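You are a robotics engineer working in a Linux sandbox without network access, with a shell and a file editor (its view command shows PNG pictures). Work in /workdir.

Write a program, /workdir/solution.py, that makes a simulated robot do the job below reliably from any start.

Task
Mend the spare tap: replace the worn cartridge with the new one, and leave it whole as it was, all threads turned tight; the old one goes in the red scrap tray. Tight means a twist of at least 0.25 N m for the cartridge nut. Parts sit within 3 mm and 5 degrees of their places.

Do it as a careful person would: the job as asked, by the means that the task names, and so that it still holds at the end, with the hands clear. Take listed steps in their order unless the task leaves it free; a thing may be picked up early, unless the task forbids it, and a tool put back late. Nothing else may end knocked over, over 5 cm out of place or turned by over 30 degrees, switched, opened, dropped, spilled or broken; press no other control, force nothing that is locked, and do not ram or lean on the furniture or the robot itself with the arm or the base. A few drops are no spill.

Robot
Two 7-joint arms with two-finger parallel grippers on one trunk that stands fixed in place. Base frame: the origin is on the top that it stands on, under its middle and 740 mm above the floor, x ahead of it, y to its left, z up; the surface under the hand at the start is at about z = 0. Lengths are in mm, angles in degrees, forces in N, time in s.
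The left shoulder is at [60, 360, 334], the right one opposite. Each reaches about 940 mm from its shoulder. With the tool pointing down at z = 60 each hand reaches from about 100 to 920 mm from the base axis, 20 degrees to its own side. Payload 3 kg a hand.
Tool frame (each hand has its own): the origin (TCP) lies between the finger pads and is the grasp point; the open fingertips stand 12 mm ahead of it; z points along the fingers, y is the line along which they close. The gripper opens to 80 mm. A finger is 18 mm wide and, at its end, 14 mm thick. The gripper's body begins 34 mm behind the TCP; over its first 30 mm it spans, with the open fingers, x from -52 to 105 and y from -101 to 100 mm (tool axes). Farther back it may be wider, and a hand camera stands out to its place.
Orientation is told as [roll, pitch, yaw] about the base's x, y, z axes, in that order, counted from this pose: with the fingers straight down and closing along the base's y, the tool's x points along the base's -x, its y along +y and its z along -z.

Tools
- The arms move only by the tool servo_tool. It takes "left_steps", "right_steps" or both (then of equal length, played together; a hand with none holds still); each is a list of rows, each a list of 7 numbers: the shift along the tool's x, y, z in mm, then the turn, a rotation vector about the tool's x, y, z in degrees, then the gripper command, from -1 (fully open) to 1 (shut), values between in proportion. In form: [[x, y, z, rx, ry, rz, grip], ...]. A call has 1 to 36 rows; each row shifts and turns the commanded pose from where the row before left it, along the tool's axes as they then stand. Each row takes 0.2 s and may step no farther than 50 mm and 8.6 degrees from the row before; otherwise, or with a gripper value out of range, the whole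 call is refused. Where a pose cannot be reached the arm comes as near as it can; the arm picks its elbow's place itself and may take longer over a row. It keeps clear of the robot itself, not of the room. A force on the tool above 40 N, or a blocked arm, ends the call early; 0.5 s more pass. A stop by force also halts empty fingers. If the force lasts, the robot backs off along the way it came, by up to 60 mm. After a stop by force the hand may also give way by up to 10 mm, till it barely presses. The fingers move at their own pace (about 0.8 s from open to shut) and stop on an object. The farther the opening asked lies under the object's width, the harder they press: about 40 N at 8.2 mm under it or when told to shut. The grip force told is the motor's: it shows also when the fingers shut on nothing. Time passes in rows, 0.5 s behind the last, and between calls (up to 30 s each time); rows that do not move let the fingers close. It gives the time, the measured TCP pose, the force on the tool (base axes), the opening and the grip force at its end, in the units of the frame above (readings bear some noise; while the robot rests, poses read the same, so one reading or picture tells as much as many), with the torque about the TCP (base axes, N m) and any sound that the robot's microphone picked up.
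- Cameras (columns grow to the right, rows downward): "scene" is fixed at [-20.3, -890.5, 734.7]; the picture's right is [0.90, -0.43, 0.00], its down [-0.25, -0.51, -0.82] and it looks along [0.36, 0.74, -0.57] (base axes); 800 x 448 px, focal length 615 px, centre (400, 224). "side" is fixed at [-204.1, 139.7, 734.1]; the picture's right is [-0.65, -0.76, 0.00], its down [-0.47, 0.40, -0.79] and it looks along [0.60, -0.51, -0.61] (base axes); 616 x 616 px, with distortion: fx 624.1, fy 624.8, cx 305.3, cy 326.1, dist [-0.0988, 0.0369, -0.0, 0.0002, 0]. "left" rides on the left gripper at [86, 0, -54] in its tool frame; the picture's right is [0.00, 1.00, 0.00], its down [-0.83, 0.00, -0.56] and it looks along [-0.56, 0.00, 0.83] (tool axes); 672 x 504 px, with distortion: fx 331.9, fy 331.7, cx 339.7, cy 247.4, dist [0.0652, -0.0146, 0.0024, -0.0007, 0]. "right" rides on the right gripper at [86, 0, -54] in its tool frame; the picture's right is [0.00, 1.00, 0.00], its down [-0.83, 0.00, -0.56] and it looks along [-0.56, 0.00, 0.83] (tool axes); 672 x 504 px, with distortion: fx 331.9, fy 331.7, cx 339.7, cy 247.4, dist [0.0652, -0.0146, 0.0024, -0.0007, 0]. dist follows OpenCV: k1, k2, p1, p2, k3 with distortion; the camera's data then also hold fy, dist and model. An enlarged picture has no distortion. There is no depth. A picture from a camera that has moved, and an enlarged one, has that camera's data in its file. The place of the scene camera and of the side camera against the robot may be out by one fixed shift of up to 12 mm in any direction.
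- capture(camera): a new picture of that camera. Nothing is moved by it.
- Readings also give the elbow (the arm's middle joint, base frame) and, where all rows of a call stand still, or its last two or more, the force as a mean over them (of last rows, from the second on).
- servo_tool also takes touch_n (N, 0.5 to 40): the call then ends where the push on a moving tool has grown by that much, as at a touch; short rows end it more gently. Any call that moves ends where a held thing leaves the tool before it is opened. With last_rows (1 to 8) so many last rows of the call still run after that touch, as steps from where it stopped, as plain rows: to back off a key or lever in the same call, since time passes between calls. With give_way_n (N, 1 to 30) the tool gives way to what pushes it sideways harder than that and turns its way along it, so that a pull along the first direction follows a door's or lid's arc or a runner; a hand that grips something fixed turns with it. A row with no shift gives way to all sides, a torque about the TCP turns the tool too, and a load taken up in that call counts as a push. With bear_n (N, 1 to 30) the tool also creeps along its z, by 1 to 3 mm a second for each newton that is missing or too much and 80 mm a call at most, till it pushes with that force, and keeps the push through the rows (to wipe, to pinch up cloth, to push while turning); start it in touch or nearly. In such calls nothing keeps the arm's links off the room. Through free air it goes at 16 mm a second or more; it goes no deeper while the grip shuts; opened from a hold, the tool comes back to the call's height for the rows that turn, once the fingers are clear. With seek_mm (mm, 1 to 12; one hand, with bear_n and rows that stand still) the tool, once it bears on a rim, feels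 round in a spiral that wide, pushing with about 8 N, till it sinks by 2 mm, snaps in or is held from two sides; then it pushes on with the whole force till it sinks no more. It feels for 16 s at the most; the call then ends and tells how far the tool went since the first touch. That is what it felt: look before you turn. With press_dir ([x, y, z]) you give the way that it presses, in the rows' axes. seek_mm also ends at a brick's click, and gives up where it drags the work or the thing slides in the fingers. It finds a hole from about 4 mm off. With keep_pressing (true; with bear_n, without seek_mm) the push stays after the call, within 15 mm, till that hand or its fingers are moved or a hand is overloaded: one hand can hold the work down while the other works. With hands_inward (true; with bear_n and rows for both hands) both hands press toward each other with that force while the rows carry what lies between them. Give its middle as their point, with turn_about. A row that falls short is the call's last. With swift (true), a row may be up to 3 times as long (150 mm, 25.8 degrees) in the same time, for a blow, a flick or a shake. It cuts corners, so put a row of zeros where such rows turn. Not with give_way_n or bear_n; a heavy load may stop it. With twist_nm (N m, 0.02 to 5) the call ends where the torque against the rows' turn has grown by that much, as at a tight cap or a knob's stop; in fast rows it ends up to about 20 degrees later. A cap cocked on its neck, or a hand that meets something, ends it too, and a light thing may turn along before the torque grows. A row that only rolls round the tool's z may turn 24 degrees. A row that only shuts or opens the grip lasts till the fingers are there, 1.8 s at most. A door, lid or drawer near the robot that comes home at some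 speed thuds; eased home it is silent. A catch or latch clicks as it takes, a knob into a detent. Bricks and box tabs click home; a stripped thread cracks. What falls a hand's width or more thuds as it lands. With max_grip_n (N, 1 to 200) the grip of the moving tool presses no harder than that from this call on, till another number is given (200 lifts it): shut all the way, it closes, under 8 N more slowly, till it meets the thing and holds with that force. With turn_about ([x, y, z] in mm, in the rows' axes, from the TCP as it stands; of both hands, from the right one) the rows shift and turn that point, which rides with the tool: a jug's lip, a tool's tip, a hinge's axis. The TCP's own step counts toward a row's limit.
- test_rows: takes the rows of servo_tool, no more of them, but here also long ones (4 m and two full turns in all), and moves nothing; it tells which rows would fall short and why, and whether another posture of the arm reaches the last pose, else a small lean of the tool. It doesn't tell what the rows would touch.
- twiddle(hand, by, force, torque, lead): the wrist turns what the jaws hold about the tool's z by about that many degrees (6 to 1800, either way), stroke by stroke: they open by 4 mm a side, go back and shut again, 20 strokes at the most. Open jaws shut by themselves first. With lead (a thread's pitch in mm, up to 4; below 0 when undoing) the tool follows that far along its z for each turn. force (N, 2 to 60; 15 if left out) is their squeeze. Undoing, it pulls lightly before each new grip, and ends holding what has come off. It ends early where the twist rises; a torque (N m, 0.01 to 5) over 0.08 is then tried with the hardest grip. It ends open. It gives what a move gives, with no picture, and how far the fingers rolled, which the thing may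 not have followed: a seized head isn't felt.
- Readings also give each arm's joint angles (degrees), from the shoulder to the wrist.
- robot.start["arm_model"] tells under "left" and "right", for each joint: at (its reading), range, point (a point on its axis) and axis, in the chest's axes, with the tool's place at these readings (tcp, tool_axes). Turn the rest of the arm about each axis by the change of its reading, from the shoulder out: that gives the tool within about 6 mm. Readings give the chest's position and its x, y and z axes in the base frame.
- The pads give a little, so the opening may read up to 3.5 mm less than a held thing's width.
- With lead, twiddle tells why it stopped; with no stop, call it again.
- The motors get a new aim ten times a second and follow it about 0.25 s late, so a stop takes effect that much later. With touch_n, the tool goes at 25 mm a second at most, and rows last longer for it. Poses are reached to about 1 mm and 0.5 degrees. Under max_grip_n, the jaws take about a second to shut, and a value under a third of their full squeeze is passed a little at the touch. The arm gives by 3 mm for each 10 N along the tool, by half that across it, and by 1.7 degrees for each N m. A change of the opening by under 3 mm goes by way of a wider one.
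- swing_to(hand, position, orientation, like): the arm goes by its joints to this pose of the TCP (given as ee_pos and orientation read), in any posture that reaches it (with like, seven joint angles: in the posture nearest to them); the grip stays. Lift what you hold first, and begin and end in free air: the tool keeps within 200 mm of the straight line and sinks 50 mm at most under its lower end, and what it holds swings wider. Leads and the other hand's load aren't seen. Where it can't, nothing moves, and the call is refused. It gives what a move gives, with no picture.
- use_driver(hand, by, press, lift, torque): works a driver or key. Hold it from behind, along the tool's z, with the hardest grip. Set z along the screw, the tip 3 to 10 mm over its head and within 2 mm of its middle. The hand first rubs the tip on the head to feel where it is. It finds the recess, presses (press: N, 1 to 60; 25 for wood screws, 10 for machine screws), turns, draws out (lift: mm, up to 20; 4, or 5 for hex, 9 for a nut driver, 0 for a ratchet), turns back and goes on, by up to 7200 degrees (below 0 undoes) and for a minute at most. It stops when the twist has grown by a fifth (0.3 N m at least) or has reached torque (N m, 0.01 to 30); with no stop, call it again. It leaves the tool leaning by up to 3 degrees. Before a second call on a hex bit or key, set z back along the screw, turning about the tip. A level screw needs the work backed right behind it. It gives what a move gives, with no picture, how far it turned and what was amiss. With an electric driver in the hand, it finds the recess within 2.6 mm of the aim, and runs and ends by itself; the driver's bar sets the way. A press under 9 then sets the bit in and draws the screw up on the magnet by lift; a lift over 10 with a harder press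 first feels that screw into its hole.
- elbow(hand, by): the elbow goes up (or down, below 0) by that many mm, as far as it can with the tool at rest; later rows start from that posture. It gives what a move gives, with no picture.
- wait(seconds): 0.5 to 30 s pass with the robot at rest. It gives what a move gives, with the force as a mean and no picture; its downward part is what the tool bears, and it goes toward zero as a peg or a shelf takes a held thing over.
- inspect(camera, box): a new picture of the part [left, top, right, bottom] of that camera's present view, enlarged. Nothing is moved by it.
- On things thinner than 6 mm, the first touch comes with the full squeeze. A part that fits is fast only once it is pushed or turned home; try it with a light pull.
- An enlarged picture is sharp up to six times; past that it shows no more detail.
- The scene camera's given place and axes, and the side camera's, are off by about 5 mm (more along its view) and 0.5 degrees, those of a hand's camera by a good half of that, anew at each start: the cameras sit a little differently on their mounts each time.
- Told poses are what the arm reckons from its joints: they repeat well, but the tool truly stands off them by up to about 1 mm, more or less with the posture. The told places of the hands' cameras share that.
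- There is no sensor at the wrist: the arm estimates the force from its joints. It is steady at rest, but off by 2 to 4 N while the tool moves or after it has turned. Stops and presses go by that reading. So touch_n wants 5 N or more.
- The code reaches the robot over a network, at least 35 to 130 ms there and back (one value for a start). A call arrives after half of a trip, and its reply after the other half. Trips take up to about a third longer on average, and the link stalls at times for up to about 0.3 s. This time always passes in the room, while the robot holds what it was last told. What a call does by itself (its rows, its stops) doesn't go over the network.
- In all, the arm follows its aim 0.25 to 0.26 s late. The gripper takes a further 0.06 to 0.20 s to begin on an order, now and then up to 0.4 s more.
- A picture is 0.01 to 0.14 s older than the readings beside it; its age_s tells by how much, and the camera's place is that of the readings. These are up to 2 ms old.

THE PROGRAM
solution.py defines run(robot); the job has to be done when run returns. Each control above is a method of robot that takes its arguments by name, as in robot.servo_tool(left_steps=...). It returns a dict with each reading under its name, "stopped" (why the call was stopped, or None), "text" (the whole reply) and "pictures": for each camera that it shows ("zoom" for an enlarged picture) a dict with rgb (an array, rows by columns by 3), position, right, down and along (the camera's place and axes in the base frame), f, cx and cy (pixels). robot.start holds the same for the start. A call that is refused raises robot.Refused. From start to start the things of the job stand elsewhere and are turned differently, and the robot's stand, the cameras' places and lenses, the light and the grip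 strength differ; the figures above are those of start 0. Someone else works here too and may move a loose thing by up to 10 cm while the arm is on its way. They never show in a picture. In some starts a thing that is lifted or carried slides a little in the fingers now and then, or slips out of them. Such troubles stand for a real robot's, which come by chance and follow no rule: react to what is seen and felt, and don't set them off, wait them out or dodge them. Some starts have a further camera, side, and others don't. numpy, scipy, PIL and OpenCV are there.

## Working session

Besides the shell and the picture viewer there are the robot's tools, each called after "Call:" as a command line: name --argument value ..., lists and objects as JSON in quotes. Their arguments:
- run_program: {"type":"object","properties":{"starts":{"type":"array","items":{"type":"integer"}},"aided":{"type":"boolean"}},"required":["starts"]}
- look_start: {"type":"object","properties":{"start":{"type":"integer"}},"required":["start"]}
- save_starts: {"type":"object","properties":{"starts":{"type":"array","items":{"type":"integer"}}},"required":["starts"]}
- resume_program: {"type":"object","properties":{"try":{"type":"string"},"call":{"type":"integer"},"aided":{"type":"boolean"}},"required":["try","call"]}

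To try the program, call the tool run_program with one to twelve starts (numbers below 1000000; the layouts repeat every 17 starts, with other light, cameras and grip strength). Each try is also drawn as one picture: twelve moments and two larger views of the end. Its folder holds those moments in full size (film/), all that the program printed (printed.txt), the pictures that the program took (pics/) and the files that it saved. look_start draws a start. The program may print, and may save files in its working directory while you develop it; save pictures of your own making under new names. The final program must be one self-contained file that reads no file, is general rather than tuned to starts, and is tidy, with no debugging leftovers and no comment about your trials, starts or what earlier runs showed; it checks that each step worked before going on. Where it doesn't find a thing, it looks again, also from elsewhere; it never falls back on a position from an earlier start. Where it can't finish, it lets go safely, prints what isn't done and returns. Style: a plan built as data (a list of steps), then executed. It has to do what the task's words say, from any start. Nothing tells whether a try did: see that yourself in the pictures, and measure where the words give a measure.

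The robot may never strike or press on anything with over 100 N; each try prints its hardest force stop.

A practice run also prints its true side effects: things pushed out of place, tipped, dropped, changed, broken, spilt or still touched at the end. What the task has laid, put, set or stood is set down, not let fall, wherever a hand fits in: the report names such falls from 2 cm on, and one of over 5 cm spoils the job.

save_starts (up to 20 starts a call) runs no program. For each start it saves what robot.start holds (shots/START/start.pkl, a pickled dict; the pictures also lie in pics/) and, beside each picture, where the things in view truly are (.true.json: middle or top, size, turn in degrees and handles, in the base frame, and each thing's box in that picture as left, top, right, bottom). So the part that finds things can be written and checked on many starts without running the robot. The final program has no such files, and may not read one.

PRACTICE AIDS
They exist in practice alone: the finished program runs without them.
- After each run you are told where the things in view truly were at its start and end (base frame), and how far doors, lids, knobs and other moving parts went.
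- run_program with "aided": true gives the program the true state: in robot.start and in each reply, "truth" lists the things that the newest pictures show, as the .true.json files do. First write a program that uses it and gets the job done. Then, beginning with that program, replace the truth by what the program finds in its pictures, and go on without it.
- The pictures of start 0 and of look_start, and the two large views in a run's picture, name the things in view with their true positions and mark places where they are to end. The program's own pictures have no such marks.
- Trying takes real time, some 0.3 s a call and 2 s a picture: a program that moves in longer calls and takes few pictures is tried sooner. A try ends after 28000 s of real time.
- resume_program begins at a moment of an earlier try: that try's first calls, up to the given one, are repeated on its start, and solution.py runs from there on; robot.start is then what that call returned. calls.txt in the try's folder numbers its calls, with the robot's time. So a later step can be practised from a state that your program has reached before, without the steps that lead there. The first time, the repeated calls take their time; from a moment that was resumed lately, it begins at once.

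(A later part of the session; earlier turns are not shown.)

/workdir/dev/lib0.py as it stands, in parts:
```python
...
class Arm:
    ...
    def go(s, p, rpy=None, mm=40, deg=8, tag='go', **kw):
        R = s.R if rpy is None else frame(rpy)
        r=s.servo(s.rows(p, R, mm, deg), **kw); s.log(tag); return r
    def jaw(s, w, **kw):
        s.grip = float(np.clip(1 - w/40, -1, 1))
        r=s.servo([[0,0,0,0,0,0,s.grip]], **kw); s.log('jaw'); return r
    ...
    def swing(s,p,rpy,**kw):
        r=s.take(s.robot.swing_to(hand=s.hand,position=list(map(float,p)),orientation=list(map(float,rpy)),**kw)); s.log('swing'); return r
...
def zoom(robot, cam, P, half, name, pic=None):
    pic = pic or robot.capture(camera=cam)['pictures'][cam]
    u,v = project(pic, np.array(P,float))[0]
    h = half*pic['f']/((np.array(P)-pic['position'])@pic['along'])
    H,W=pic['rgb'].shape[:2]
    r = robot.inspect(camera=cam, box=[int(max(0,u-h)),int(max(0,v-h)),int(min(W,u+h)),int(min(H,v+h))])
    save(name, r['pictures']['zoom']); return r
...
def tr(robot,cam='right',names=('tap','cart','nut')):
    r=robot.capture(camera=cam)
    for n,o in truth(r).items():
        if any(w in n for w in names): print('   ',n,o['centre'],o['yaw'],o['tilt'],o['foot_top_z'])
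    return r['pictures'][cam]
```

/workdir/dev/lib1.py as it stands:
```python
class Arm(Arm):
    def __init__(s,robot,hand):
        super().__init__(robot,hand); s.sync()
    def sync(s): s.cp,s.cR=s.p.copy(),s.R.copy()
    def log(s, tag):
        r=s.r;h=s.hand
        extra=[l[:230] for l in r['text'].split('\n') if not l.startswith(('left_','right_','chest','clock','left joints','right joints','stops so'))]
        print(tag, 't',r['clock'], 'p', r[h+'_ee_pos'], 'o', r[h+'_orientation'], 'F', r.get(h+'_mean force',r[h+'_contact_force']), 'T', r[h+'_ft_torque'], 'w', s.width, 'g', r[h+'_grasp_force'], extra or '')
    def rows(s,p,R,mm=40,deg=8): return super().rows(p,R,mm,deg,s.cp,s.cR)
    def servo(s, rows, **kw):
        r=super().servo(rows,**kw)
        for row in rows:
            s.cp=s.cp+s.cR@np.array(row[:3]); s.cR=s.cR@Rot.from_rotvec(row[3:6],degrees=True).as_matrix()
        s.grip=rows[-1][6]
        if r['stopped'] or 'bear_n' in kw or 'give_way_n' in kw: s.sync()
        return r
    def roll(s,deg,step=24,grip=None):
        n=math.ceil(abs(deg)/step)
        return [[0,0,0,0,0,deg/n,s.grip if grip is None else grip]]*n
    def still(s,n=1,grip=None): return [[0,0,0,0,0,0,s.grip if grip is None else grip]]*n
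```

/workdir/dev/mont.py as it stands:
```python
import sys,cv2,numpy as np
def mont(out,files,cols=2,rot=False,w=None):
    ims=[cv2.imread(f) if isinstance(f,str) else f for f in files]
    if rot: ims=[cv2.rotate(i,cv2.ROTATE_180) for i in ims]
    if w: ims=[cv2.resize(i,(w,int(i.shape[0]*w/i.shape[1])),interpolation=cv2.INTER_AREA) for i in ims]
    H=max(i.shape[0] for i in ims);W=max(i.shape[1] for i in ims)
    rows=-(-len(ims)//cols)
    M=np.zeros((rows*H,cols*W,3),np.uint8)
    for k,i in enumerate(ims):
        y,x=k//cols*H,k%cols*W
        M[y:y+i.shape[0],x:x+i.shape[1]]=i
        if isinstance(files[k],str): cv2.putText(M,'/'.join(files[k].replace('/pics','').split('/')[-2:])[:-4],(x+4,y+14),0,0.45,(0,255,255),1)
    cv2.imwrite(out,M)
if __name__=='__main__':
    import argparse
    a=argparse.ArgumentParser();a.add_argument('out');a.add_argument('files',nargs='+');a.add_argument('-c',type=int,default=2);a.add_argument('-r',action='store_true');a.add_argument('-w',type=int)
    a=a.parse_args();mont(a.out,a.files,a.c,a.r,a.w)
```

```bash
cd /workdir; grep -n "141.0" runs/007_start1/calls.txt; python3 - <<'EOF'
s=open('dev/lib1.py').read()
s=s.replace("        if r['stopped'] or 'bear_n'","        if 'out of reach' in r['text']:\n            s.log('SHORT'); raise RuntimeError('short')\n        if r['stopped'] or 'bear_n'")
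open('dev/lib1.py','w').write(s)
EOF
cat > dev/e6.py <<'EOF'
def run(robot):
    L=Arm(robot,'left'); Rr=Arm(robot,'right'); x,y=235,-200
    q=Rr.q
    Rr.go([370,-370,260]); Rr.swing([300,-650,400],[0,0,0],like=[-50,-20,0,130,0,70,-50])
    L.go([280,-335,170],[0,0,-90])
    L.go([300,-345,170],[0,0,0])
    L.go([300,-345,35],[0,0,0])
    L.go([300,-345,10],[0,0,0],mm=2,touch_n=6)
    L.jaw(80)
    L.go([300,-345,150],[0,0,0])
    zoom(robot,'left',[300,-345,15],50,'a3')
    L.go([x,y,150],[0,0,0])
    L.jaw(40)
    L.go([x,y,120],[0,0,0],mm=15)
    L.jaw(0,max_grip_n=30)
    L.go([x,y,185],[0,0,0],mm=8)
    L.go([354,-112,185],[0,0,0])
    L.go([354,-112,80],[0,0,0])
    L.go([354,-112,55],[0,0,0],mm=2,touch_n=6)
    L.jaw(50)
    L.go([354,-112,150],[0,0,0])
    L.go([255,-47.5,150],[0,0,-4])
    L.go([255,-47.5,62],[0,0,-4],mm=20)
    L.jaw(0,max_grip_n=40)
    L.go([255,-47.5,170],[0,0,-4],mm=20)
    Rr.swing([400,-400,260],[0,-35,128],like=q)
    Rr.go([380,-385,160],[0,-35,128])
    L.go([x,y,170],[0,0,-90])
    L.go([x,y,152],[0,0,-90])
    zoom(robot,'right',[x,y,110],50,'a5',tr(robot))
    zoom(robot,'left',[x,y,120],50,'a6')
    for z in (146,143,140,135,130,125,120,117):
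        r=L.go([x,y,z],[0,0,-90],mm=1.5,touch_n=8)
        if r['stopped']: break
    zoom(robot,'right',[x,y,110],50,'a7',tr(robot))
    L.servo(L.still(5),bear_n=15); L.log('bear')
    tr(robot)
EOF
cat dev/lib0.py dev/lib1.py dev/e6.py > solution.py
```

```text
120:120 141.0 s servo_tool
```

Call:
resume_program --try "007_start1" --call 120 --aided true

```text
start 1: the program ran to its end; ended at 206 s after 44 calls; force stops 0; side effects: tp cartridge is still touched; picture: runs/008_start1/film.png
truly, at the start (base frame, mm): new cartridge middle [255.0, -49.0, 33.0], turned -4.0 degrees; tap dome middle [235.0, -200.0, 84.0], turned -90.0 degrees; spare tap lever middle [263.0, -200.0, 121.0], turned -90.0 degrees; red scrap tray top [354.0, -112.0, 4.0], turned 164.0 degrees; leaflet middle [557.0, -234.0, 133.0], turned -91.0 degrees; pink baby bottle middle [390.0, -551.0, 53.0], turned -105.0 degrees; blue baby bottle middle [300.0, -551.0, 53.0], turned -80.0 degrees; yellow baby bottle middle [210.0, -551.0, 53.0], turned -70.0 degrees; scrap tray middle [354.0, -112.0, 13.0], turned -16.0 degrees; leaflet middle [574.0, -786.0, 133.0], turned -90.0 degrees; bottle nipple middle [235.0, -651.0, 19.0], turned -90.0 degrees
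truly, at the end (base frame, mm): new cartridge middle [233.0, -199.0, 91.0], turned -90.0 degrees; cartridge nut middle [353.0, -121.0, 41.0], turned 122.0 degrees; tap dome middle [120.0, -159.0, 22.0], turned -90.0 degrees; spare tap lever middle [183.0, -71.0, 13.0], turned -90.0 degrees; worn cartridge middle [351.0, -119.0, 37.0], turned -90.0 degrees; red scrap tray top [354.0, -112.0, 4.0], turned 164.0 degrees; pink baby bottle middle [390.0, -551.0, 53.0], turned -105.0 degrees; scrap tray middle [354.0, -112.0, 13.0], turned -16.0 degrees; blue baby bottle middle [300.0, -551.0, 53.0], turned -80.0 degrees; leaflet middle [557.0, -234.0, 133.0], turned -91.0 degrees; yellow baby bottle middle [210.0, -551.0, 53.0], turned -70.0 degrees; bottle nipple middle [235.0, -651.0, 19.0], turned -90.0 degrees; orange baby t-shirt middle [265.0, 159.0, 23.0], its own corners (two of the hem, then the upper outer ends) [[268.0, 144.0, 9.0], [275.0, 162.0, 5.0], [207.0, 219.0, 5.0], [345.0, 164.0, 5.0]], the middle of its top edge [253.0, 59.0, 6.0], 29% lying open; pink bottle collar middle [140.0, -636.0, 10.0], turned -90.0 degrees; laundry tray middle [355.0, 145.0, 18.0], turned -90.0 degrees; bottle nipple middle [235.0, -726.0, 19.0], turned -90.0 degrees
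 g 39.5 
go t 185.6 p [255.1, -45.7, 169.7] o [0.0, -0.2, -4.1] F [-0.4, -1.1, -3.1] T [0.19, -0.06, -0.2] w 8.4 g 39.7 
swing t 189.5 p [399.9, -399.7, 259.7] o [0.2, -34.9, 127.8] F [-2.4, 1.3, 3.2] T [-0.92, -0.74, -0.31] w 80.1 g 0.1 
go t 190.7 p [410.3, -415.0, 159.6] o [0.2, -35.1, 127.8] F [-3.4, 0.8, 3.9] T [-0.64, -0.78, -0.33] w 80.1 g 0.1 
go t 193.5 p [234.9, -199.0, 169.2] o [0.2, -0.3, -90.1] F [-0.1, -1.5, -1.1] T [0.19, 0.54, 0.12] w 8.4 g 39.9 
go t 194.2 p [234.9, -198.8, 151.5] o [0.2, -0.3, -90.0] F [-1.6, -0.4, -1.1] T [0.04, 0.2, -0.11] w 8.4 g 40.0 
    new cartridge [233.0, -199.0, 123.0] -90.0 0 [90.0, 156.0]
    cartridge nut [353.0, -121.0, 41.0] 122.0 23 [17.0, 64.0]
    tap dome [120.0, -159.0, 22.0] -90.0 0 [0.0, 44.0]
    spare tap lever [183.0, -71.0, 13.0] -90.0 0 [0.0, 25.0]
    worn cartridge [351.0, -119.0, 37.0] -90.0 0 [4.0, 70.0]
go t 195.9 p [235.0, -199.0, 146.1] o [0.2, -0.3, -90.0] F [-0.5, -2.0, -2.1] T [0.16, -0.06, -0.03] w 8.4 g 39.9 
go t 196.9 p [234.6, -199.0, 143.0] o [0.2, -0.3, -90.0] F [0.3, -1.2, 0.4] T [0.12, -0.01, 0.06] w 8.4 g 39.8 
go t 197.9 p [234.7, -199.4, 140.0] o [0.2, -0.4, -90.0] F [0.2, 0.0, -1.4] T [0.06, 0.1, 0.0] w 8.4 g 40.4 
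go t 199.2 p [234.8, -199.4, 134.6] o [0.2, -0.3, -90.0] F [-0.3, 2.1, 0.2] T [-0.25, -0.06, 0.0] w 8.4 g 39.7 
go t 200.6 p [235.0, -199.4, 129.6] o [0.2, -0.3, -90.0] F [1.6, 0.7, 0.9] T [-0.17, 0.1, -0.04] w 8.4 g 39.9 
go t 202.0 p [234.8, -199.5, 124.1] o [0.2, -0.3, -90.0] F [-1.0, -1.7, -0.2] T [0.17, -0.09, 0.02] w 8.4 g 39.9 
go t 203.3 p [235.1, -199.4, 119.6] o [0.2, -0.3, -90.0] F [-1.3, -0.3, 0.6] T [0.04, -0.15, -0.05] w 8.4 g 39.7 
go t 204.3 p [234.9, -199.3, 119.5] o [0.3, -0.4, -90.0] F [0.7, -0.6, 6.4] T [0.06, 0.06, -0.01] w 8.4 g 39.6 
    new cartridge [234.0, -199.0, 91.0] -90.0 0 [58.0, 124.0]
    cartridge nut [353.0, -121.0, 41.0] 122.0 23 [17.0, 64.0]
    tap dome [120.0, -159.0, 22.0] -90.0 0 [0.0, 44.0]
    spare tap lever [183.0, -71.0, 13.0] -90.0 0 [0.0, 25.0]
    worn cartridge [351.0, -119.0, 37.0] -90.0 0 [4.0, 70.0]
bear t 206.1 p [234.9, -199.6, 119.5] o [0.3, -0.3, -90.0] F [0.37, 2.73, 13.44] T [0.07, 0.02, -0.02] w 8.4 g 39.8 
    new cartridge [233.0, -199.0, 91.0] -90.0 0 [58.0, 124.0]
    cartridge nut [353.0, -121.0, 41.0] 122.0 23 [17.0, 64.0]
    tap dome [120.0, -159.0, 22.0] -90.0 0 [0.0, 44.0]
    spare tap lever [183.0, -71.0, 13.0] -90.0 0 [0.0, 25.0]
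    worn cartridge [351.0, -119.0, 37.0] -90.0 0 [4.0, 70.0]
```

```bash
cd /workdir; R=runs/008_start1; cat $R/printed.txt | cut -c1-260; python3 dev/mont.py my/m1.png $R/a?.png -c 2 -w 540
```

```text
go t 142.4 p [369.5, -369.4, 259.8] o [-0.1, -35.1, 127.9] F [-3.0, -3.4, 2.8] T [-0.55, -0.72, -0.54] w 80.1 g 0.1 
swing t 146.2 p [300.5, -650.0, 400.0] o [0.1, -0.1, 0.2] F [-1.5, -1.1, -1.5] T [0.12, 0.13, 0.06] w 80.1 g 0.0 
go t 150.8 p [279.5, -334.8, 169.8] o [-0.1, -0.1, -90.2] F [1.1, -1.7, -2.6] T [0.18, 0.51, -0.07] w 0.0 g 28.9 
go t 153.7 p [300.4, -344.6, 170.0] o [0.0, 0.0, 0.4] F [2.1, -0.5, -1.6] T [0.1, 0.23, -0.12] w 0.0 g 29.4 
go t 155.1 p [300.5, -344.9, 35.4] o [0.1, 0.0, 0.2] F [2.2, -0.1, -0.3] T [-0.13, 0.27, -0.12] w 0.0 g 29.0 
go t 158.3 p [300.4, -345.5, 12.2] o [0.0, -0.1, 0.2] F [-0.8, 0.1, 1.8] T [0.13, -0.28, -0.03] w 0.0 g 29.4 
jaw t 159.8 p [300.1, -345.7, 12.2] o [0.0, 0.0, 0.2] F [-1.19, -0.55, 3.37] T [0.3, -0.07, 0.08] w 79.5 g 0.0 
go t 161.2 p [299.5, -344.4, 150.9] o [0.0, 0.0, 0.2] F [-0.1, -2.0, -1.5] T [0.34, -0.01, -0.06] w 79.5 g 0.1 
go t 162.8 p [235.2, -200.2, 150.9] o [-0.2, -0.3, 0.2] F [-0.4, -1.4, -0.6] T [0.3, -0.07, 0.0] w 79.5 g 0.1 
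jaw t 163.9 p [235.3, -200.2, 150.6] o [0.0, -0.1, 0.2] F [-0.35, -2.05, -0.62] T [0.45, -0.02, -0.05] w 39.6 g 0.1 
go t 165.1 p [235.3, -200.3, 120.8] o [0.0, -0.1, 0.2] F [0.4, -1.3, 1.2] T [0.22, 0.02, 0.12] w 39.6 g 0.0 
jaw t 170.7 p [235.4, -196.9, 122.2] o [0.9, 0.2, 0.0] F [0.17, 11.55, 8.95] T [0.55, -0.11, -0.05] w 19.8 g 26.2 
go t 173.0 p [235.3, -199.6, 185.0] o [0.0, 0.2, 0.0] F [-1.7, -1.0, -1.7] T [0.18, -0.21, -0.12] w 19.2 g 24.0 
go t 174.4 p [354.2, -111.8, 184.8] o [0.0, 0.3, 0.0] F [1.1, -0.6, -0.3] T [0.31, 0.13, -0.09] w 19.2 g 23.9 
go t 175.6 p [354.0, -112.7, 79.3] o [0.0, 0.2, 0.0] F [-0.5, 0.1, -1.2] T [0.09, -0.06, 0.06] w 19.2 g 23.7 
go t 177.7 p [353.9, -113.2, 70.2] o [0.1, 0.2, 0.0] F [-0.2, -0.4, 1.2] T [0.17, 0.12, -0.01] w 19.2 g 23.9 ["stopped in row 8 (left hand): the force on the tool changed by as much as was asked; the commanded pose now lies on the row's line, as far along as t
jaw t 178.9 p [353.9, -112.2, 70.0] o [0.1, 0.2, 0.0] F [-0.74, -1.08, -0.2] T [0.18, -0.06, 0.0] w 50.1 g 0.0 
go t 179.9 p [354.2, -110.8, 149.7] o [-0.2, -0.1, -0.1] F [-2.3, -0.6, -1.8] T [0.09, -0.34, -0.09] w 50.1 g 0.0 
go t 181.0 p [255.0, -45.4, 149.2] o [-0.2, -0.4, -4.0] F [0.8, -1.7, -0.9] T [0.33, 0.02, -0.2] w 50.1 g 0.0 
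go t 182.6 p [255.1, -46.9, 61.5] o [0.0, -0.2, -4.1] F [-0.4, -0.1, -0.5] T [0.0, 0.03, 0.02] w 50.1 g 0.0 
jaw t 183.8 p [255.1, -46.8, 61.4] o [0.0, -0.2, -4.1] F [-0.17, -0.11, -1.1] T [0.06, 0.02, -0.04] w 8.4 g 39.5 
go t 185.6 p [255.1, -45.7, 169.7] o [0.0, -0.2, -4.1] F [-0.4, -1.1, -3.1] T [0.19, -0.06, -0.2] w 8.4 g 39.7 
swing t 189.5 p [399.9, -399.7, 259.7] o [0.2, -34.9, 127.8] F [-2.4, 1.3, 3.2] T [-0.92, -0.74, -0.31] w 80.1 g 0.1 
go t 190.7 p [410.3, -415.0, 159.6] o [0.2, -35.1, 127.8] F [-3.4, 0.8, 3.9] T [-0.64, -0.78, -0.33] w 80.1 g 0.1 
go t 193.5 p [234.9, -199.0, 169.2] o [0.2, -0.3, -90.1] F [-0.1, -1.5, -1.1] T [0.19, 0.54, 0.12] w 8.4 g 39.9 
go t 194.2 p [234.9, -198.8, 151.5] o [0.2, -0.3, -90.0] F [-1.6, -0.4, -1.1] T [0.04, 0.2, -0.11] w 8.4 g 40.0 
    new cartridge [233.0, -199.0, 123.0] -90.0 0 [90.0, 156.0]
    cartridge nut [353.0, -121.0, 41.0] 122.0 23 [17.0, 64.0]
    tap dome [120.0, -159.0, 22.0] -90.0 0 [0.0, 44.0]
    spare tap lever [183.0, -71.0, 13.0] -90.0 0 [0.0, 25.0]
    worn cartridge [351.0, -119.0, 37.0] -90.0 0 [4.0, 70.0]
go t 195.9 p [235.0, -199.0, 146.1] o [0.2, -0.3, -90.0] F [-0.5, -2.0, -2.1] T [0.16, -0.06, -0.03] w 8.4 g 39.9 
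go t 196.9 p [234.6, -199.0, 143.0] o [0.2, -0.3, -90.0] F [0.3, -1.2, 0.4] T [0.12, -0.01, 0.06] w 8.4 g 39.8 
go t 197.9 p [234.7, -199.4, 140.0] o [0.2, -0.4, -90.0] F [0.2, 0.0, -1.4] T [0.06, 0.1, 0.0] w 8.4 g 40.4 
go t 199.2 p [234.8, -199.4, 134.6] o [0.2, -0.3, -90.0] F [-0.3, 2.1, 0.2] T [-0.25, -0.06, 0.0] w 8.4 g 39.7 
go t 200.6 p [235.0, -199.4, 129.6] o [0.2, -0.3, -90.0] F [1.6, 0.7, 0.9] T [-0.17, 0.1, -0.04] w 8.4 g 39.9 
go t 202.0 p [234.8, -199.5, 124.1] o [0.2, -0.3, -90.0] F [-1.0, -1.7, -0.2] T [0.17, -0.09, 0.02] w 8.4 g 39.9 
go t 203.3 p [235.1, -199.4, 119.6] o [0.2, -0.3, -90.0] F [-1.3, -0.3, 0.6] T [0.04, -0.15, -0.05] w 8.4 g 39.7 
go t 204.3 p [234.9, -199.3, 119.5] o [0.3, -0.4, -90.0] F [0.7, -0.6, 6.4] T [0.06, 0.06, -0.01] w 8.4 g 39.6 
    new cartridge [234.0, -199.0, 91.0] -90.0 0 [58.0, 124.0]
    cartridge nut [353.0, -121.0, 41.0] 122.0 23 [17.0, 64.0]
    tap dome [120.0, -159.0, 22.0] -90.0 0 [0.0, 44.0]
    spare tap lever [183.0, -71.0, 13.0] -90.0 0 [0.0, 25.0]
    worn cartridge [351.0, -119.0, 37.0] -90.0 0 [4.0, 70.0]
bear t 206.1 p [234.9, -199.6, 119.5] o [0.3, -0.3, -90.0] F [0.37, 2.73, 13.44] T [0.07, 0.02, -0.02] w 8.4 g 39.8 
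    new cartridge [233.0, -199.0, 91.0] -90.0 0 [58.0, 124.0]
    cartridge nut [353.0, -121.0, 41.0] 122.0 23 [17.0, 64.0]
    tap dome [120.0, -159.0, 22.0] -90.0 0 [0.0, 44.0]
    spare tap lever [183.0, -71.0, 13.0] -90.0 0 [0.0, 25.0]
    worn cartridge [351.0, -119.0, 37.0] -90.0 0 [4.0, 70.0]
```

View /workdir/my/m1.png

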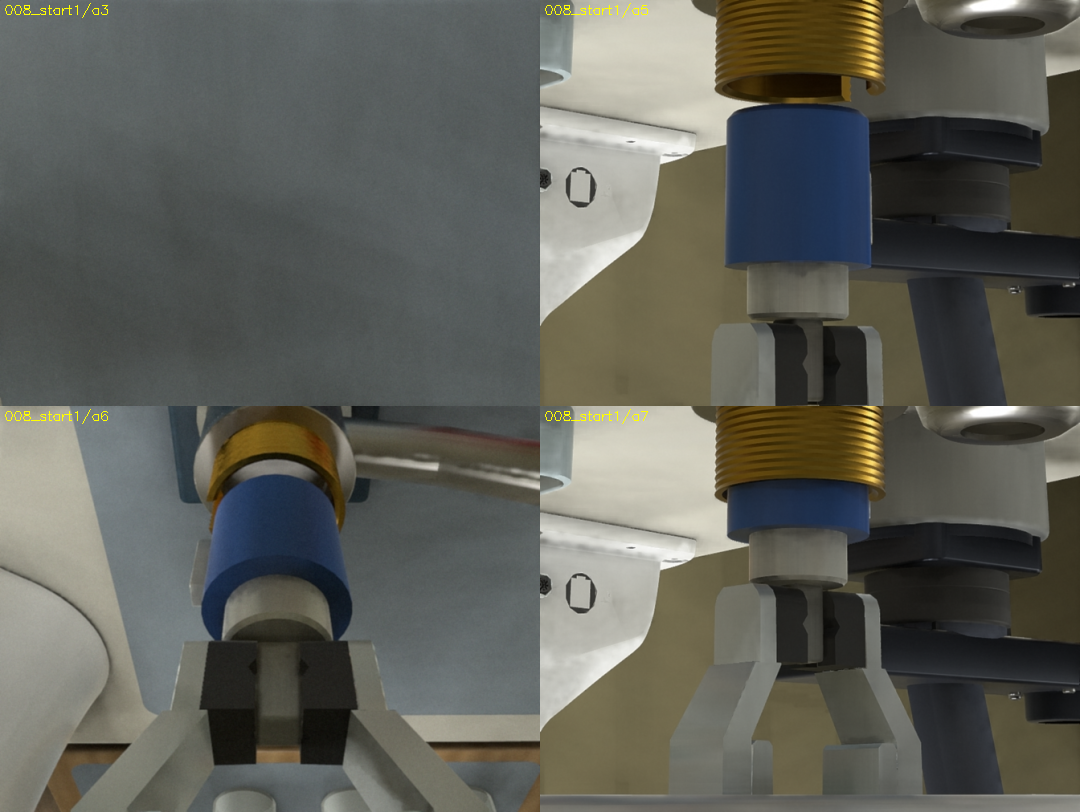

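```bash
cd /workdir; cat > dev/e7.py <<'EOF'
def run(robot):
    L=Arm(robot,'left'); Rr=Arm(robot,'right'); x,y=235,-200
    print(L.grip, L.width)
    Rr.go([370,-370,260]); print(Rr.r['left_width'],Rr.r['left_grasp_force']); tr(robot,'left',('nut',))
    Rr.swing([300,-650,400],[0,0,0],like=[-50,-20,0,130,0,70,-50]); print(Rr.r['left_width'],Rr.r['left_grasp_force']); tr(robot,'left',('nut',))
    for i in range(6):
        L.go([x+5*i,y-15*i,170],[0,0,-10*i]); tr(robot,'left',('nut',))
EOF
cat dev/lib0.py dev/lib1.py dev/e7.py > solution.py
```

```text
(no output)
```

Call:
resume_program --try "007_start1" --call 120 --aided true

```text
start 1: the program ran to its end; ended at 153 s after 16 calls; force stops 0; side effects: none; picture: runs/009_start1/film.png
truly, at the start (base frame, mm): new cartridge middle [255.0, -49.0, 33.0], turned -4.0 degrees; tap dome middle [235.0, -200.0, 84.0], turned -90.0 degrees; spare tap lever middle [263.0, -200.0, 121.0], turned -90.0 degrees; red scrap tray top [354.0, -112.0, 4.0], turned 164.0 degrees; leaflet middle [557.0, -234.0, 133.0], turned -91.0 degrees; pink baby bottle middle [390.0, -551.0, 53.0], turned -105.0 degrees; blue baby bottle middle [300.0, -551.0, 53.0], turned -80.0 degrees; yellow baby bottle middle [210.0, -551.0, 53.0], turned -70.0 degrees; scrap tray middle [354.0, -112.0, 13.0], turned -16.0 degrees; leaflet middle [574.0, -786.0, 133.0], turned -90.0 degrees; bottle nipple middle [235.0, -651.0, 19.0], turned -90.0 degrees
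truly, at the end (base frame, mm): new cartridge middle [255.0, -49.0, 33.0], turned -4.0 degrees; cartridge nut middle [237.0, -202.0, 95.0], turned 129.0 degrees; tap dome middle [120.0, -159.0, 22.0], turned -90.0 degrees; spare tap lever middle [183.0, -71.0, 13.0], turned -90.0 degrees; worn cartridge middle [234.0, -200.0, 91.0], turned -92.0 degrees; red scrap tray top [354.0, -112.0, 4.0], turned 164.0 degrees; scrap tray middle [354.0, -112.0, 13.0], turned -16.0 degrees; leaflet middle [557.0, -234.0, 133.0], turned -91.0 degrees; blue baby bottle middle [300.0, -551.0, 53.0], turned -80.0 degrees; yellow baby bottle middle [210.0, -551.0, 53.0], turned -70.0 degrees; pink baby bottle middle [390.0, -551.0, 53.0], turned -105.0 degrees; bottle nipple middle [235.0, -651.0, 19.0], turned -90.0 degrees; bottle nipple middle [235.0, -726.0, 19.0], turned -90.0 degrees; pink bottle collar middle [140.0, -636.0, 10.0], turned -90.0 degrees; bottle holder middle [350.0, -786.0, 18.0], turned -90.0 degrees; yellow bottle collar middle [140.0, -721.0, 10.0], turned -90.0 degrees
1 0.0
go t 142.4 p [369.5, -369.4, 259.8] o [-0.1, -35.1, 127.9] F [-3.0, -3.4, 2.8] T [-0.55, -0.72, -0.54] w 80.1 g 0.1 
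0.0 28.8
    cartridge nut [237.0, -202.0, 95.0] 129.0 14 [78.0, 112.0]
swing t 146.3 p [300.3, -650.0, 399.9] o [-0.1, 0.0, -0.2] F [-1.3, -1.2, -0.7] T [0.17, 0.07, 0.01] w 80.1 g 0.1 
0.0 28.7
    cartridge nut [237.0, -202.0, 95.0] 129.0 14 [78.0, 112.0]
go t 147.2 p [234.6, -199.6, 169.9] o [-0.2, 0.3, 0.2] F [0.6, 0.3, -2.0] T [-0.04, 0.11, -0.12] w 0.0 g 29.4 
    cartridge nut [237.0, -202.0, 95.0] 129.0 14 [78.0, 112.0]
go t 148.2 p [240.5, -214.8, 169.8] o [-0.1, 0.3, -10.2] F [1.6, 0.4, -2.0] T [-0.06, 0.29, 0.0] w 0.0 g 29.2 
    cartridge nut [237.0, -202.0, 95.0] 129.0 14 [78.0, 112.0]
go t 149.2 p [245.4, -230.0, 170.0] o [-0.1, 0.4, -20.0] F [0.3, -1.9, -1.6] T [0.07, 0.15, -0.33] w 0.0 g 29.0 
    cartridge nut [237.0, -202.0, 95.0] 129.0 14 [78.0, 112.0]
go t 150.3 p [249.8, -244.6, 170.3] o [-0.3, 0.0, -29.8] F [1.3, -0.7, -1.2] T [-0.16, 0.19, -0.2] w 0.0 g 29.5 
    cartridge nut [237.0, -202.0, 95.0] 129.0 14 [78.0, 112.0]
go t 151.3 p [255.3, -259.6, 170.1] o [-0.2, 0.1, -39.9] F [0.3, -0.2, -3.1] T [-0.18, 0.24, -0.01] w 0.0 g 29.6 
    cartridge nut [237.0, -202.0, 95.0] 129.0 14 [78.0, 112.0]
go t 152.7 p [260.4, -274.6, 170.3] o [0.0, 0.0, -50.0] F [2.2, 0.8, -0.1] T [-0.23, 0.4, -0.23] w 0.0 g 28.8 
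    cartridge nut [237.0, -202.0, 95.0] 129.0 14 [78.0, 112.0]
```

```bash
cd /workdir; R=runs/009_start1; cat $R/printed.txt | cut -c1-260
```

```text
1 0.0
go t 142.4 p [369.5, -369.4, 259.8] o [-0.1, -35.1, 127.9] F [-3.0, -3.4, 2.8] T [-0.55, -0.72, -0.54] w 80.1 g 0.1 
0.0 28.8
    cartridge nut [237.0, -202.0, 95.0] 129.0 14 [78.0, 112.0]
swing t 146.3 p [300.3, -650.0, 399.9] o [-0.1, 0.0, -0.2] F [-1.3, -1.2, -0.7] T [0.17, 0.07, 0.01] w 80.1 g 0.1 
0.0 28.7
    cartridge nut [237.0, -202.0, 95.0] 129.0 14 [78.0, 112.0]
go t 147.2 p [234.6, -199.6, 169.9] o [-0.2, 0.3, 0.2] F [0.6, 0.3, -2.0] T [-0.04, 0.11, -0.12] w 0.0 g 29.4 
    cartridge nut [237.0, -202.0, 95.0] 129.0 14 [78.0, 112.0]
go t 148.2 p [240.5, -214.8, 169.8] o [-0.1, 0.3, -10.2] F [1.6, 0.4, -2.0] T [-0.06, 0.29, 0.0] w 0.0 g 29.2 
    cartridge nut [237.0, -202.0, 95.0] 129.0 14 [78.0, 112.0]
go t 149.2 p [245.4, -230.0, 170.0] o [-0.1, 0.4, -20.0] F [0.3, -1.9, -1.6] T [0.07, 0.15, -0.33] w 0.0 g 29.0 
    cartridge nut [237.0, -202.0, 95.0] 129.0 14 [78.0, 112.0]
go t 150.3 p [249.8, -244.6, 170.3] o [-0.3, 0.0, -29.8] F [1.3, -0.7, -1.2] T [-0.16, 0.19, -0.2] w 0.0 g 29.5 
    cartridge nut [237.0, -202.0, 95.0] 129.0 14 [78.0, 112.0]
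go t 151.3 p [255.3, -259.6, 170.1] o [-0.2, 0.1, -39.9] F [0.3, -0.2, -3.1] T [-0.18, 0.24, -0.01] w 0.0 g 29.6 
    cartridge nut [237.0, -202.0, 95.0] 129.0 14 [78.0, 112.0]
go t 152.7 p [260.4, -274.6, 170.3] o [0.0, 0.0, -50.0] F [2.2, 0.8, -0.1] T [-0.23, 0.4, -0.23] w 0.0 g 28.8 
    cartridge nut [237.0, -202.0, 95.0] 129.0 14 [78.0, 112.0]
```

```bash
cd /workdir; sed -n 108,124p runs/008_start1/calls.txt | paste - <(sed -n 108,124p runs/007_start1/calls.txt); ls runs/008_start1/film runs/008_start1/pics runs/009_start1/film
```

```text
108 123.7 s capture	108 123.7 s capture
109 124.9 s servo_tool	109 124.9 s servo_tool
110 127.5 s servo_tool	110 127.5 s servo_tool
111 129.5 s servo_tool	111 129.5 s servo_tool
112 130.6 s servo_tool	112 130.6 s servo_tool
113 130.7 s capture	113 130.7 s capture
114 131.8 s servo_tool	114 131.8 s servo_tool
115 134.4 s servo_tool	115 134.4 s servo_tool
116 136.4 s servo_tool	116 136.4 s servo_tool
117 137.4 s servo_tool	117 137.4 s servo_tool
118 137.4 s capture	118 137.4 s capture
119 138.6 s servo_tool	119 138.6 s servo_tool
120 141.2 s servo_tool	120 141.0 s servo_tool
121 142.4 s servo_tool	121 142.2 s servo_tool
122 146.2 s swing_to	122 143.1 s servo_tool
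123 150.8 s servo_tool	123 146.3 s servo_tool
124 153.7 s servo_tool	124 147.5 s servo_tool
runs/008_start1/film:
00_72s.png
01_82s.png
02_89s.png
03_104s.png
04_117s.png
05_124s.png
06_139s.png
07_146s.png
08_164s.png
09_183s.png
10_193s.png
11_206s.png

runs/008_start1/pics:
158_left.json
158_left.png
159_zoom.json
159_zoom.png
182_right.json
182_right.png
183_zoom.json
183_zoom.png
184_left.json
184_left.png
185_zoom.json
185_zoom.png
195_right.json
195_right.png
196_zoom.json
196_zoom.png
198_right.json
198_right.png

runs/009_start1/film:
00_139s.png
01_139s.png
02_139s.png
03_146s.png
04_146s.png
05_146s.png
06_146s.png
07_146s.png
08_146s.png
09_153s.png
10_153s.png
11_153s.png
```

View /workdir/runs/009_start1/film.png

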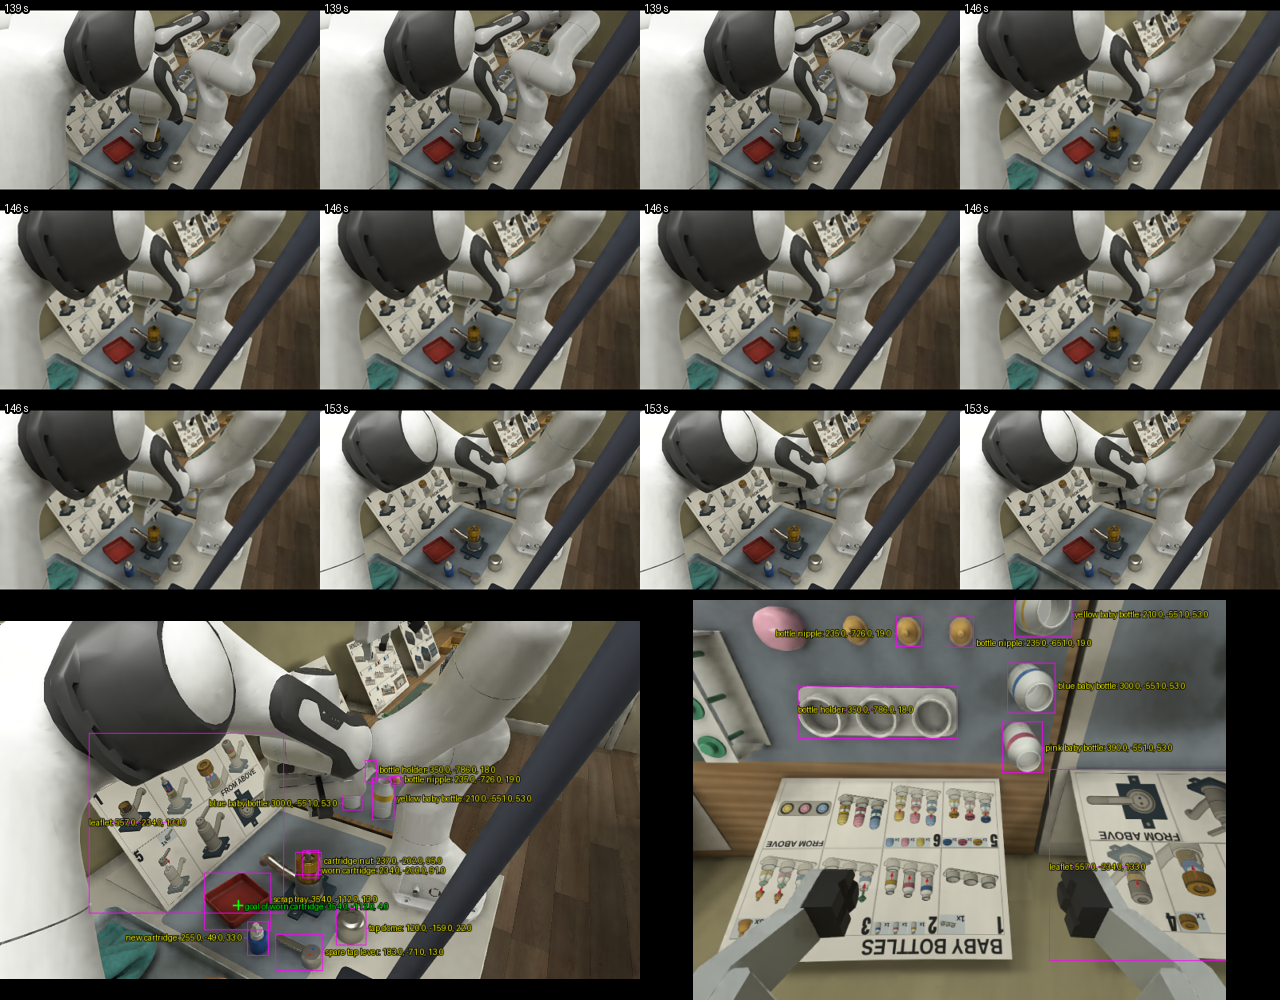

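```bash
cd /workdir; cat > dev/e7.py <<'EOF'
def run(robot):
    print(robot.start['text'], robot.start['stopped'])
    L=Arm(robot,'left'); x,y=235,-200
    zoom(robot,'right',[x,y,100],50,'a0',tr(robot))
    if L.width>40:
        for z in (106,109,112,116,120,125,130,140,155,170):
            L.go([x,y,z],[0,0,20-(z-103)*.3],mm=8); tr(robot,'right',('nut','worn'))
EOF
cat dev/lib0.py dev/lib1.py dev/e7.py > solution.py
```

```text
(no output)
```

Call:
resume_program --try "007_start1" --call 120 --aided true

```text
start 1: the program ran to its end; ended at 141 s after 2 calls; force stops 0; side effects: none; picture: runs/010_start1/film.png
truly, at the start (base frame, mm): new cartridge middle [255.0, -49.0, 33.0], turned -4.0 degrees; tap dome middle [235.0, -200.0, 84.0], turned -90.0 degrees; spare tap lever middle [263.0, -200.0, 121.0], turned -90.0 degrees; red scrap tray top [354.0, -112.0, 4.0], turned 164.0 degrees; leaflet middle [557.0, -234.0, 133.0], turned -91.0 degrees; pink baby bottle middle [390.0, -551.0, 53.0], turned -105.0 degrees; blue baby bottle middle [300.0, -551.0, 53.0], turned -80.0 degrees; yellow baby bottle middle [210.0, -551.0, 53.0], turned -70.0 degrees; scrap tray middle [354.0, -112.0, 13.0], turned -16.0 degrees; leaflet middle [574.0, -786.0, 133.0], turned -90.0 degrees; bottle nipple middle [235.0, -651.0, 19.0], turned -90.0 degrees
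truly, at the end (base frame, mm): new cartridge middle [255.0, -49.0, 33.0], turned -4.0 degrees; cartridge nut middle [237.0, -202.0, 95.0], turned 129.0 degrees; tap dome middle [120.0, -159.0, 22.0], turned -90.0 degrees; spare tap lever middle [183.0, -71.0, 13.0], turned -90.0 degrees; worn cartridge middle [234.0, -200.0, 91.0], turned -92.0 degrees; red scrap tray top [354.0, -112.0, 4.0], turned 164.0 degrees; scrap tray middle [354.0, -112.0, 13.0], turned -16.0 degrees; pink baby bottle middle [390.0, -551.0, 53.0], turned -105.0 degrees; blue baby bottle middle [300.0, -551.0, 53.0], turned -80.0 degrees; leaflet middle [557.0, -234.0, 133.0], turned -91.0 degrees; yellow baby bottle middle [210.0, -551.0, 53.0], turned -70.0 degrees; bottle nipple middle [235.0, -651.0, 19.0], turned -90.0 degrees; pink bottle collar middle [140.0, -636.0, 10.0], turned -90.0 degrees; orange baby t-shirt middle [265.0, 159.0, 23.0], its own corners (two of the hem, then the upper outer ends) [[268.0, 144.0, 9.0], [275.0, 162.0, 5.0], [207.0, 219.0, 5.0], [345.0, 164.0, 5.0]], the middle of its top edge [253.0, 59.0, 6.0], 29% lying open; laundry tray middle [355.0, 145.0, 18.0], turned -90.0 degrees; bottle nipple middle [235.0, -726.0, 19.0], turned -90.0 degrees
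clock: 141.2
left_ee_pos: [235.3, -199.2, 170.0]
left_orientation: [0.0, -0.2, 0.2]
left_contact_force: [1.2, -0.6, -1.4]
left_ft_torque: [0.1, 0.16, -0.18]
left_width: 0.0
left_grasp_force: 29.2
left_joint angles: [60.2, 19.2, 12.7, 119.2, -6.4, 42.3, 77.1]
left_elbow: [134.1, 195.2, 606.0]
right_ee_pos: [349.3, -350.3, 159.8]
right_orientation: [0.0, -35.2, 127.9]
right_contact_force: [0.6, -1.8, 3.5]
right_ft_torque: [-0.48, -0.22, -0.29]
right_width: 80.1
right_grasp_force: 0.3
right_joint angles: [65.0, -60.7, -87.9, 156.8, -37.4, 68.4, -104.8]
right_elbow: [18.9, -643.0, 491.1]
left joints allow a turn about the tool's z of: [320.0, -50.0]
chest position: [0.1, 0.1, 333.9]
chest axes: [[1.0, 0.0, 0.0], [0.0, 1.0, 0.0], [0.0, 0.0, 1.0]]
stopped in row 9 (left hand): the held thing left the tool; the commanded pose is now the measured one stopped in row 9 (left hand): the held thing left the tool; the commanded pose is now the measured one
    new cartridge [255.0, -49.0, 33.0] -4.0 0 [0.0, 66.0]
    cartridge nut [237.0, -202.0, 95.0] 129.0 14 [78.0, 112.0]
    tap dome [120.0, -159.0, 22.0] -90.0 0 [0.0, 44.0]
    spare tap lever [183.0, -71.0, 13.0] -90.0 0 [0.0, 25.0]
    worn cartridge [234.0, -200.0, 91.0] -92.0 0 [58.0, 124.0]
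```

Call:
resume_program --try "007_start1" --call 119 --aided true

```text
start 1: the program ran to its end; ended at 148 s after 22 calls; force stops 0; side effects: none; picture: runs/011_start1/film.png
truly, at the start (base frame, mm): new cartridge middle [255.0, -49.0, 33.0], turned -4.0 degrees; tap dome middle [235.0, -200.0, 84.0], turned -90.0 degrees; spare tap lever middle [263.0, -200.0, 121.0], turned -90.0 degrees; red scrap tray top [354.0, -112.0, 4.0], turned 164.0 degrees; leaflet middle [557.0, -234.0, 133.0], turned -91.0 degrees; pink baby bottle middle [390.0, -551.0, 53.0], turned -105.0 degrees; blue baby bottle middle [300.0, -551.0, 53.0], turned -80.0 degrees; yellow baby bottle middle [210.0, -551.0, 53.0], turned -70.0 degrees; scrap tray middle [354.0, -112.0, 13.0], turned -16.0 degrees; leaflet middle [574.0, -786.0, 133.0], turned -90.0 degrees; bottle nipple middle [235.0, -651.0, 19.0], turned -90.0 degrees
truly, at the end (base frame, mm): new cartridge middle [255.0, -49.0, 33.0], turned -4.0 degrees; cartridge nut middle [236.0, -198.0, 95.0], turned 146.0 degrees; tap dome middle [120.0, -159.0, 22.0], turned -90.0 degrees; spare tap lever middle [183.0, -71.0, 13.0], turned -90.0 degrees; worn cartridge middle [234.0, -199.0, 91.0], turned -92.0 degrees; red scrap tray top [354.0, -112.0, 4.0], turned 164.0 degrees; scrap tray middle [354.0, -112.0, 13.0], turned -16.0 degrees; pink baby bottle middle [390.0, -551.0, 53.0], turned -105.0 degrees; blue baby bottle middle [300.0, -551.0, 53.0], turned -80.0 degrees; leaflet middle [557.0, -234.0, 133.0], turned -91.0 degrees; yellow baby bottle middle [210.0, -551.0, 53.0], turned -70.0 degrees; bottle nipple middle [235.0, -651.0, 19.0], turned -90.0 degrees; pink bottle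 collar middle [140.0, -636.0, 10.0], turned -90.0 degrees; orange baby t-shirt middle [265.0, 159.0, 23.0], its own corners (two of the hem, then the upper outer ends) [[268.0, 144.0, 9.0], [275.0, 162.0, 5.0], [207.0, 219.0, 5.0], [345.0, 164.0, 5.0]], the middle of its top edge [253.0, 59.0, 6.0], 29% lying open; laundry tray middle [355.0, 145.0, 18.0], turned -90.0 degrees; bottle nipple middle [235.0, -726.0, 19.0], turned -90.0 degrees
90.0 0 [58.0, 124.0]
go t 139.5 p [234.4, -200.4, 104.8] o [0.0, 0.4, 19.2] F [-2.1, -3.4, -2.0] T [-0.06, 0.21, -0.18] w 48.3 g 40.0 
    cartridge nut [236.0, -200.0, 93.0] 157.0 2 [81.0, 106.0]
    worn cartridge [234.0, -200.0, 91.0] -90.0 0 [58.0, 124.0]
go t 140.4 p [236.6, -199.3, 107.7] o [0.1, 0.2, 18.3] F [2.3, 0.0, -2.2] T [0.18, 0.1, -0.19] w 48.3 g 40.0 
    cartridge nut [237.0, -198.0, 97.0] 156.0 4 [83.0, 110.0]
    worn cartridge [234.0, -199.0, 91.0] -91.0 0 [58.0, 124.0]
go t 141.2 p [236.2, -198.9, 110.3] o [0.1, 0.3, 17.2] F [1.8, -0.6, -2.5] T [0.18, 0.15, -0.22] w 48.3 g 39.5 
    cartridge nut [237.0, -198.0, 100.0] 155.0 4 [86.0, 113.0]
    worn cartridge [234.0, -199.0, 91.0] -91.0 0 [58.0, 124.0]
go t 142.1 p [235.9, -199.4, 115.2] o [0.0, 0.3, 15.8] F [2.3, 0.3, -2.9] T [0.03, 0.21, -0.16] w 48.3 g 39.6 
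    cartridge nut [237.0, -199.0, 104.0] 153.0 4 [90.0, 118.0]
    worn cartridge [234.0, -199.0, 91.0] -91.0 0 [58.0, 124.0]
go t 142.9 p [236.2, -198.9, 118.8] o [0.0, 0.3, 14.8] F [2.2, -0.3, -1.4] T [0.01, 0.19, -0.07] w 48.3 g 39.8 
    cartridge nut [237.0, -198.0, 108.0] 153.0 4 [94.0, 122.0]
    worn cartridge [234.0, -199.0, 91.0] -91.0 0 [58.0, 124.0]
go t 143.8 p [236.4, -199.0, 123.7] o [0.1, 0.3, 13.3] F [0.5, 0.4, -0.1] T [0.1, 0.06, -0.14] w 48.3 g 40.2 
    cartridge nut [237.0, -198.0, 113.0] 151.0 4 [99.0, 126.0]
    worn cartridge [234.0, -199.0, 91.0] -91.0 0 [58.0, 124.0]
go t 144.6 p [236.2, -198.9, 129.3] o [0.0, 0.3, 11.9] F [0.2, -0.6, -1.4] T [0.12, 0.02, -0.29] w 48.3 g 39.6 
    cartridge nut [237.0, -198.0, 118.0] 150.0 4 [104.0, 132.0]
    worn cartridge [234.0, -199.0, 91.0] -91.0 0 [58.0, 124.0]
go t 145.7 p [235.7, -199.0, 139.4] o [0.0, 0.3, 8.8] F [-0.1, -0.6, -3.2] T [0.15, -0.06, -0.13] w 41.7 g 0.0 
    cartridge nut [236.0, -198.0, 95.0] 146.0 12 [78.0, 113.0]
    worn cartridge [234.0, -199.0, 91.0] -92.0 0 [58.0, 124.0]
go t 146.8 p [236.6, -198.9, 145.8] o [-0.1, 0.3, 6.8] F [1.3, 0.8, -1.3] T [-0.12, 0.11, -0.09] w 0.0 g 31.3 ['stopped in row 2 (left hand): the held thing left the tool; the commanded pose is now the measured one']
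    cartridge nut [236.0, -198.0, 95.0] 146.0 12 [78.0, 113.0]
    worn cartridge [234.0, -199.0, 91.0] -92.0 0 [58.0, 124.0]
go t 148.2 p [234.5, -199.8, 169.9] o [0.0, -0.3, -0.1] F [2.1, 0.2, -2.7] T [0.0, 0.28, -0.13] w 0.0 g 30.8 
    cartridge nut [236.0, -198.0, 95.0] 146.0 12 [78.0, 113.0]
    worn cartridge [234.0, -199.0, 91.0] -92.0 0 [58.0, 124.0]
```

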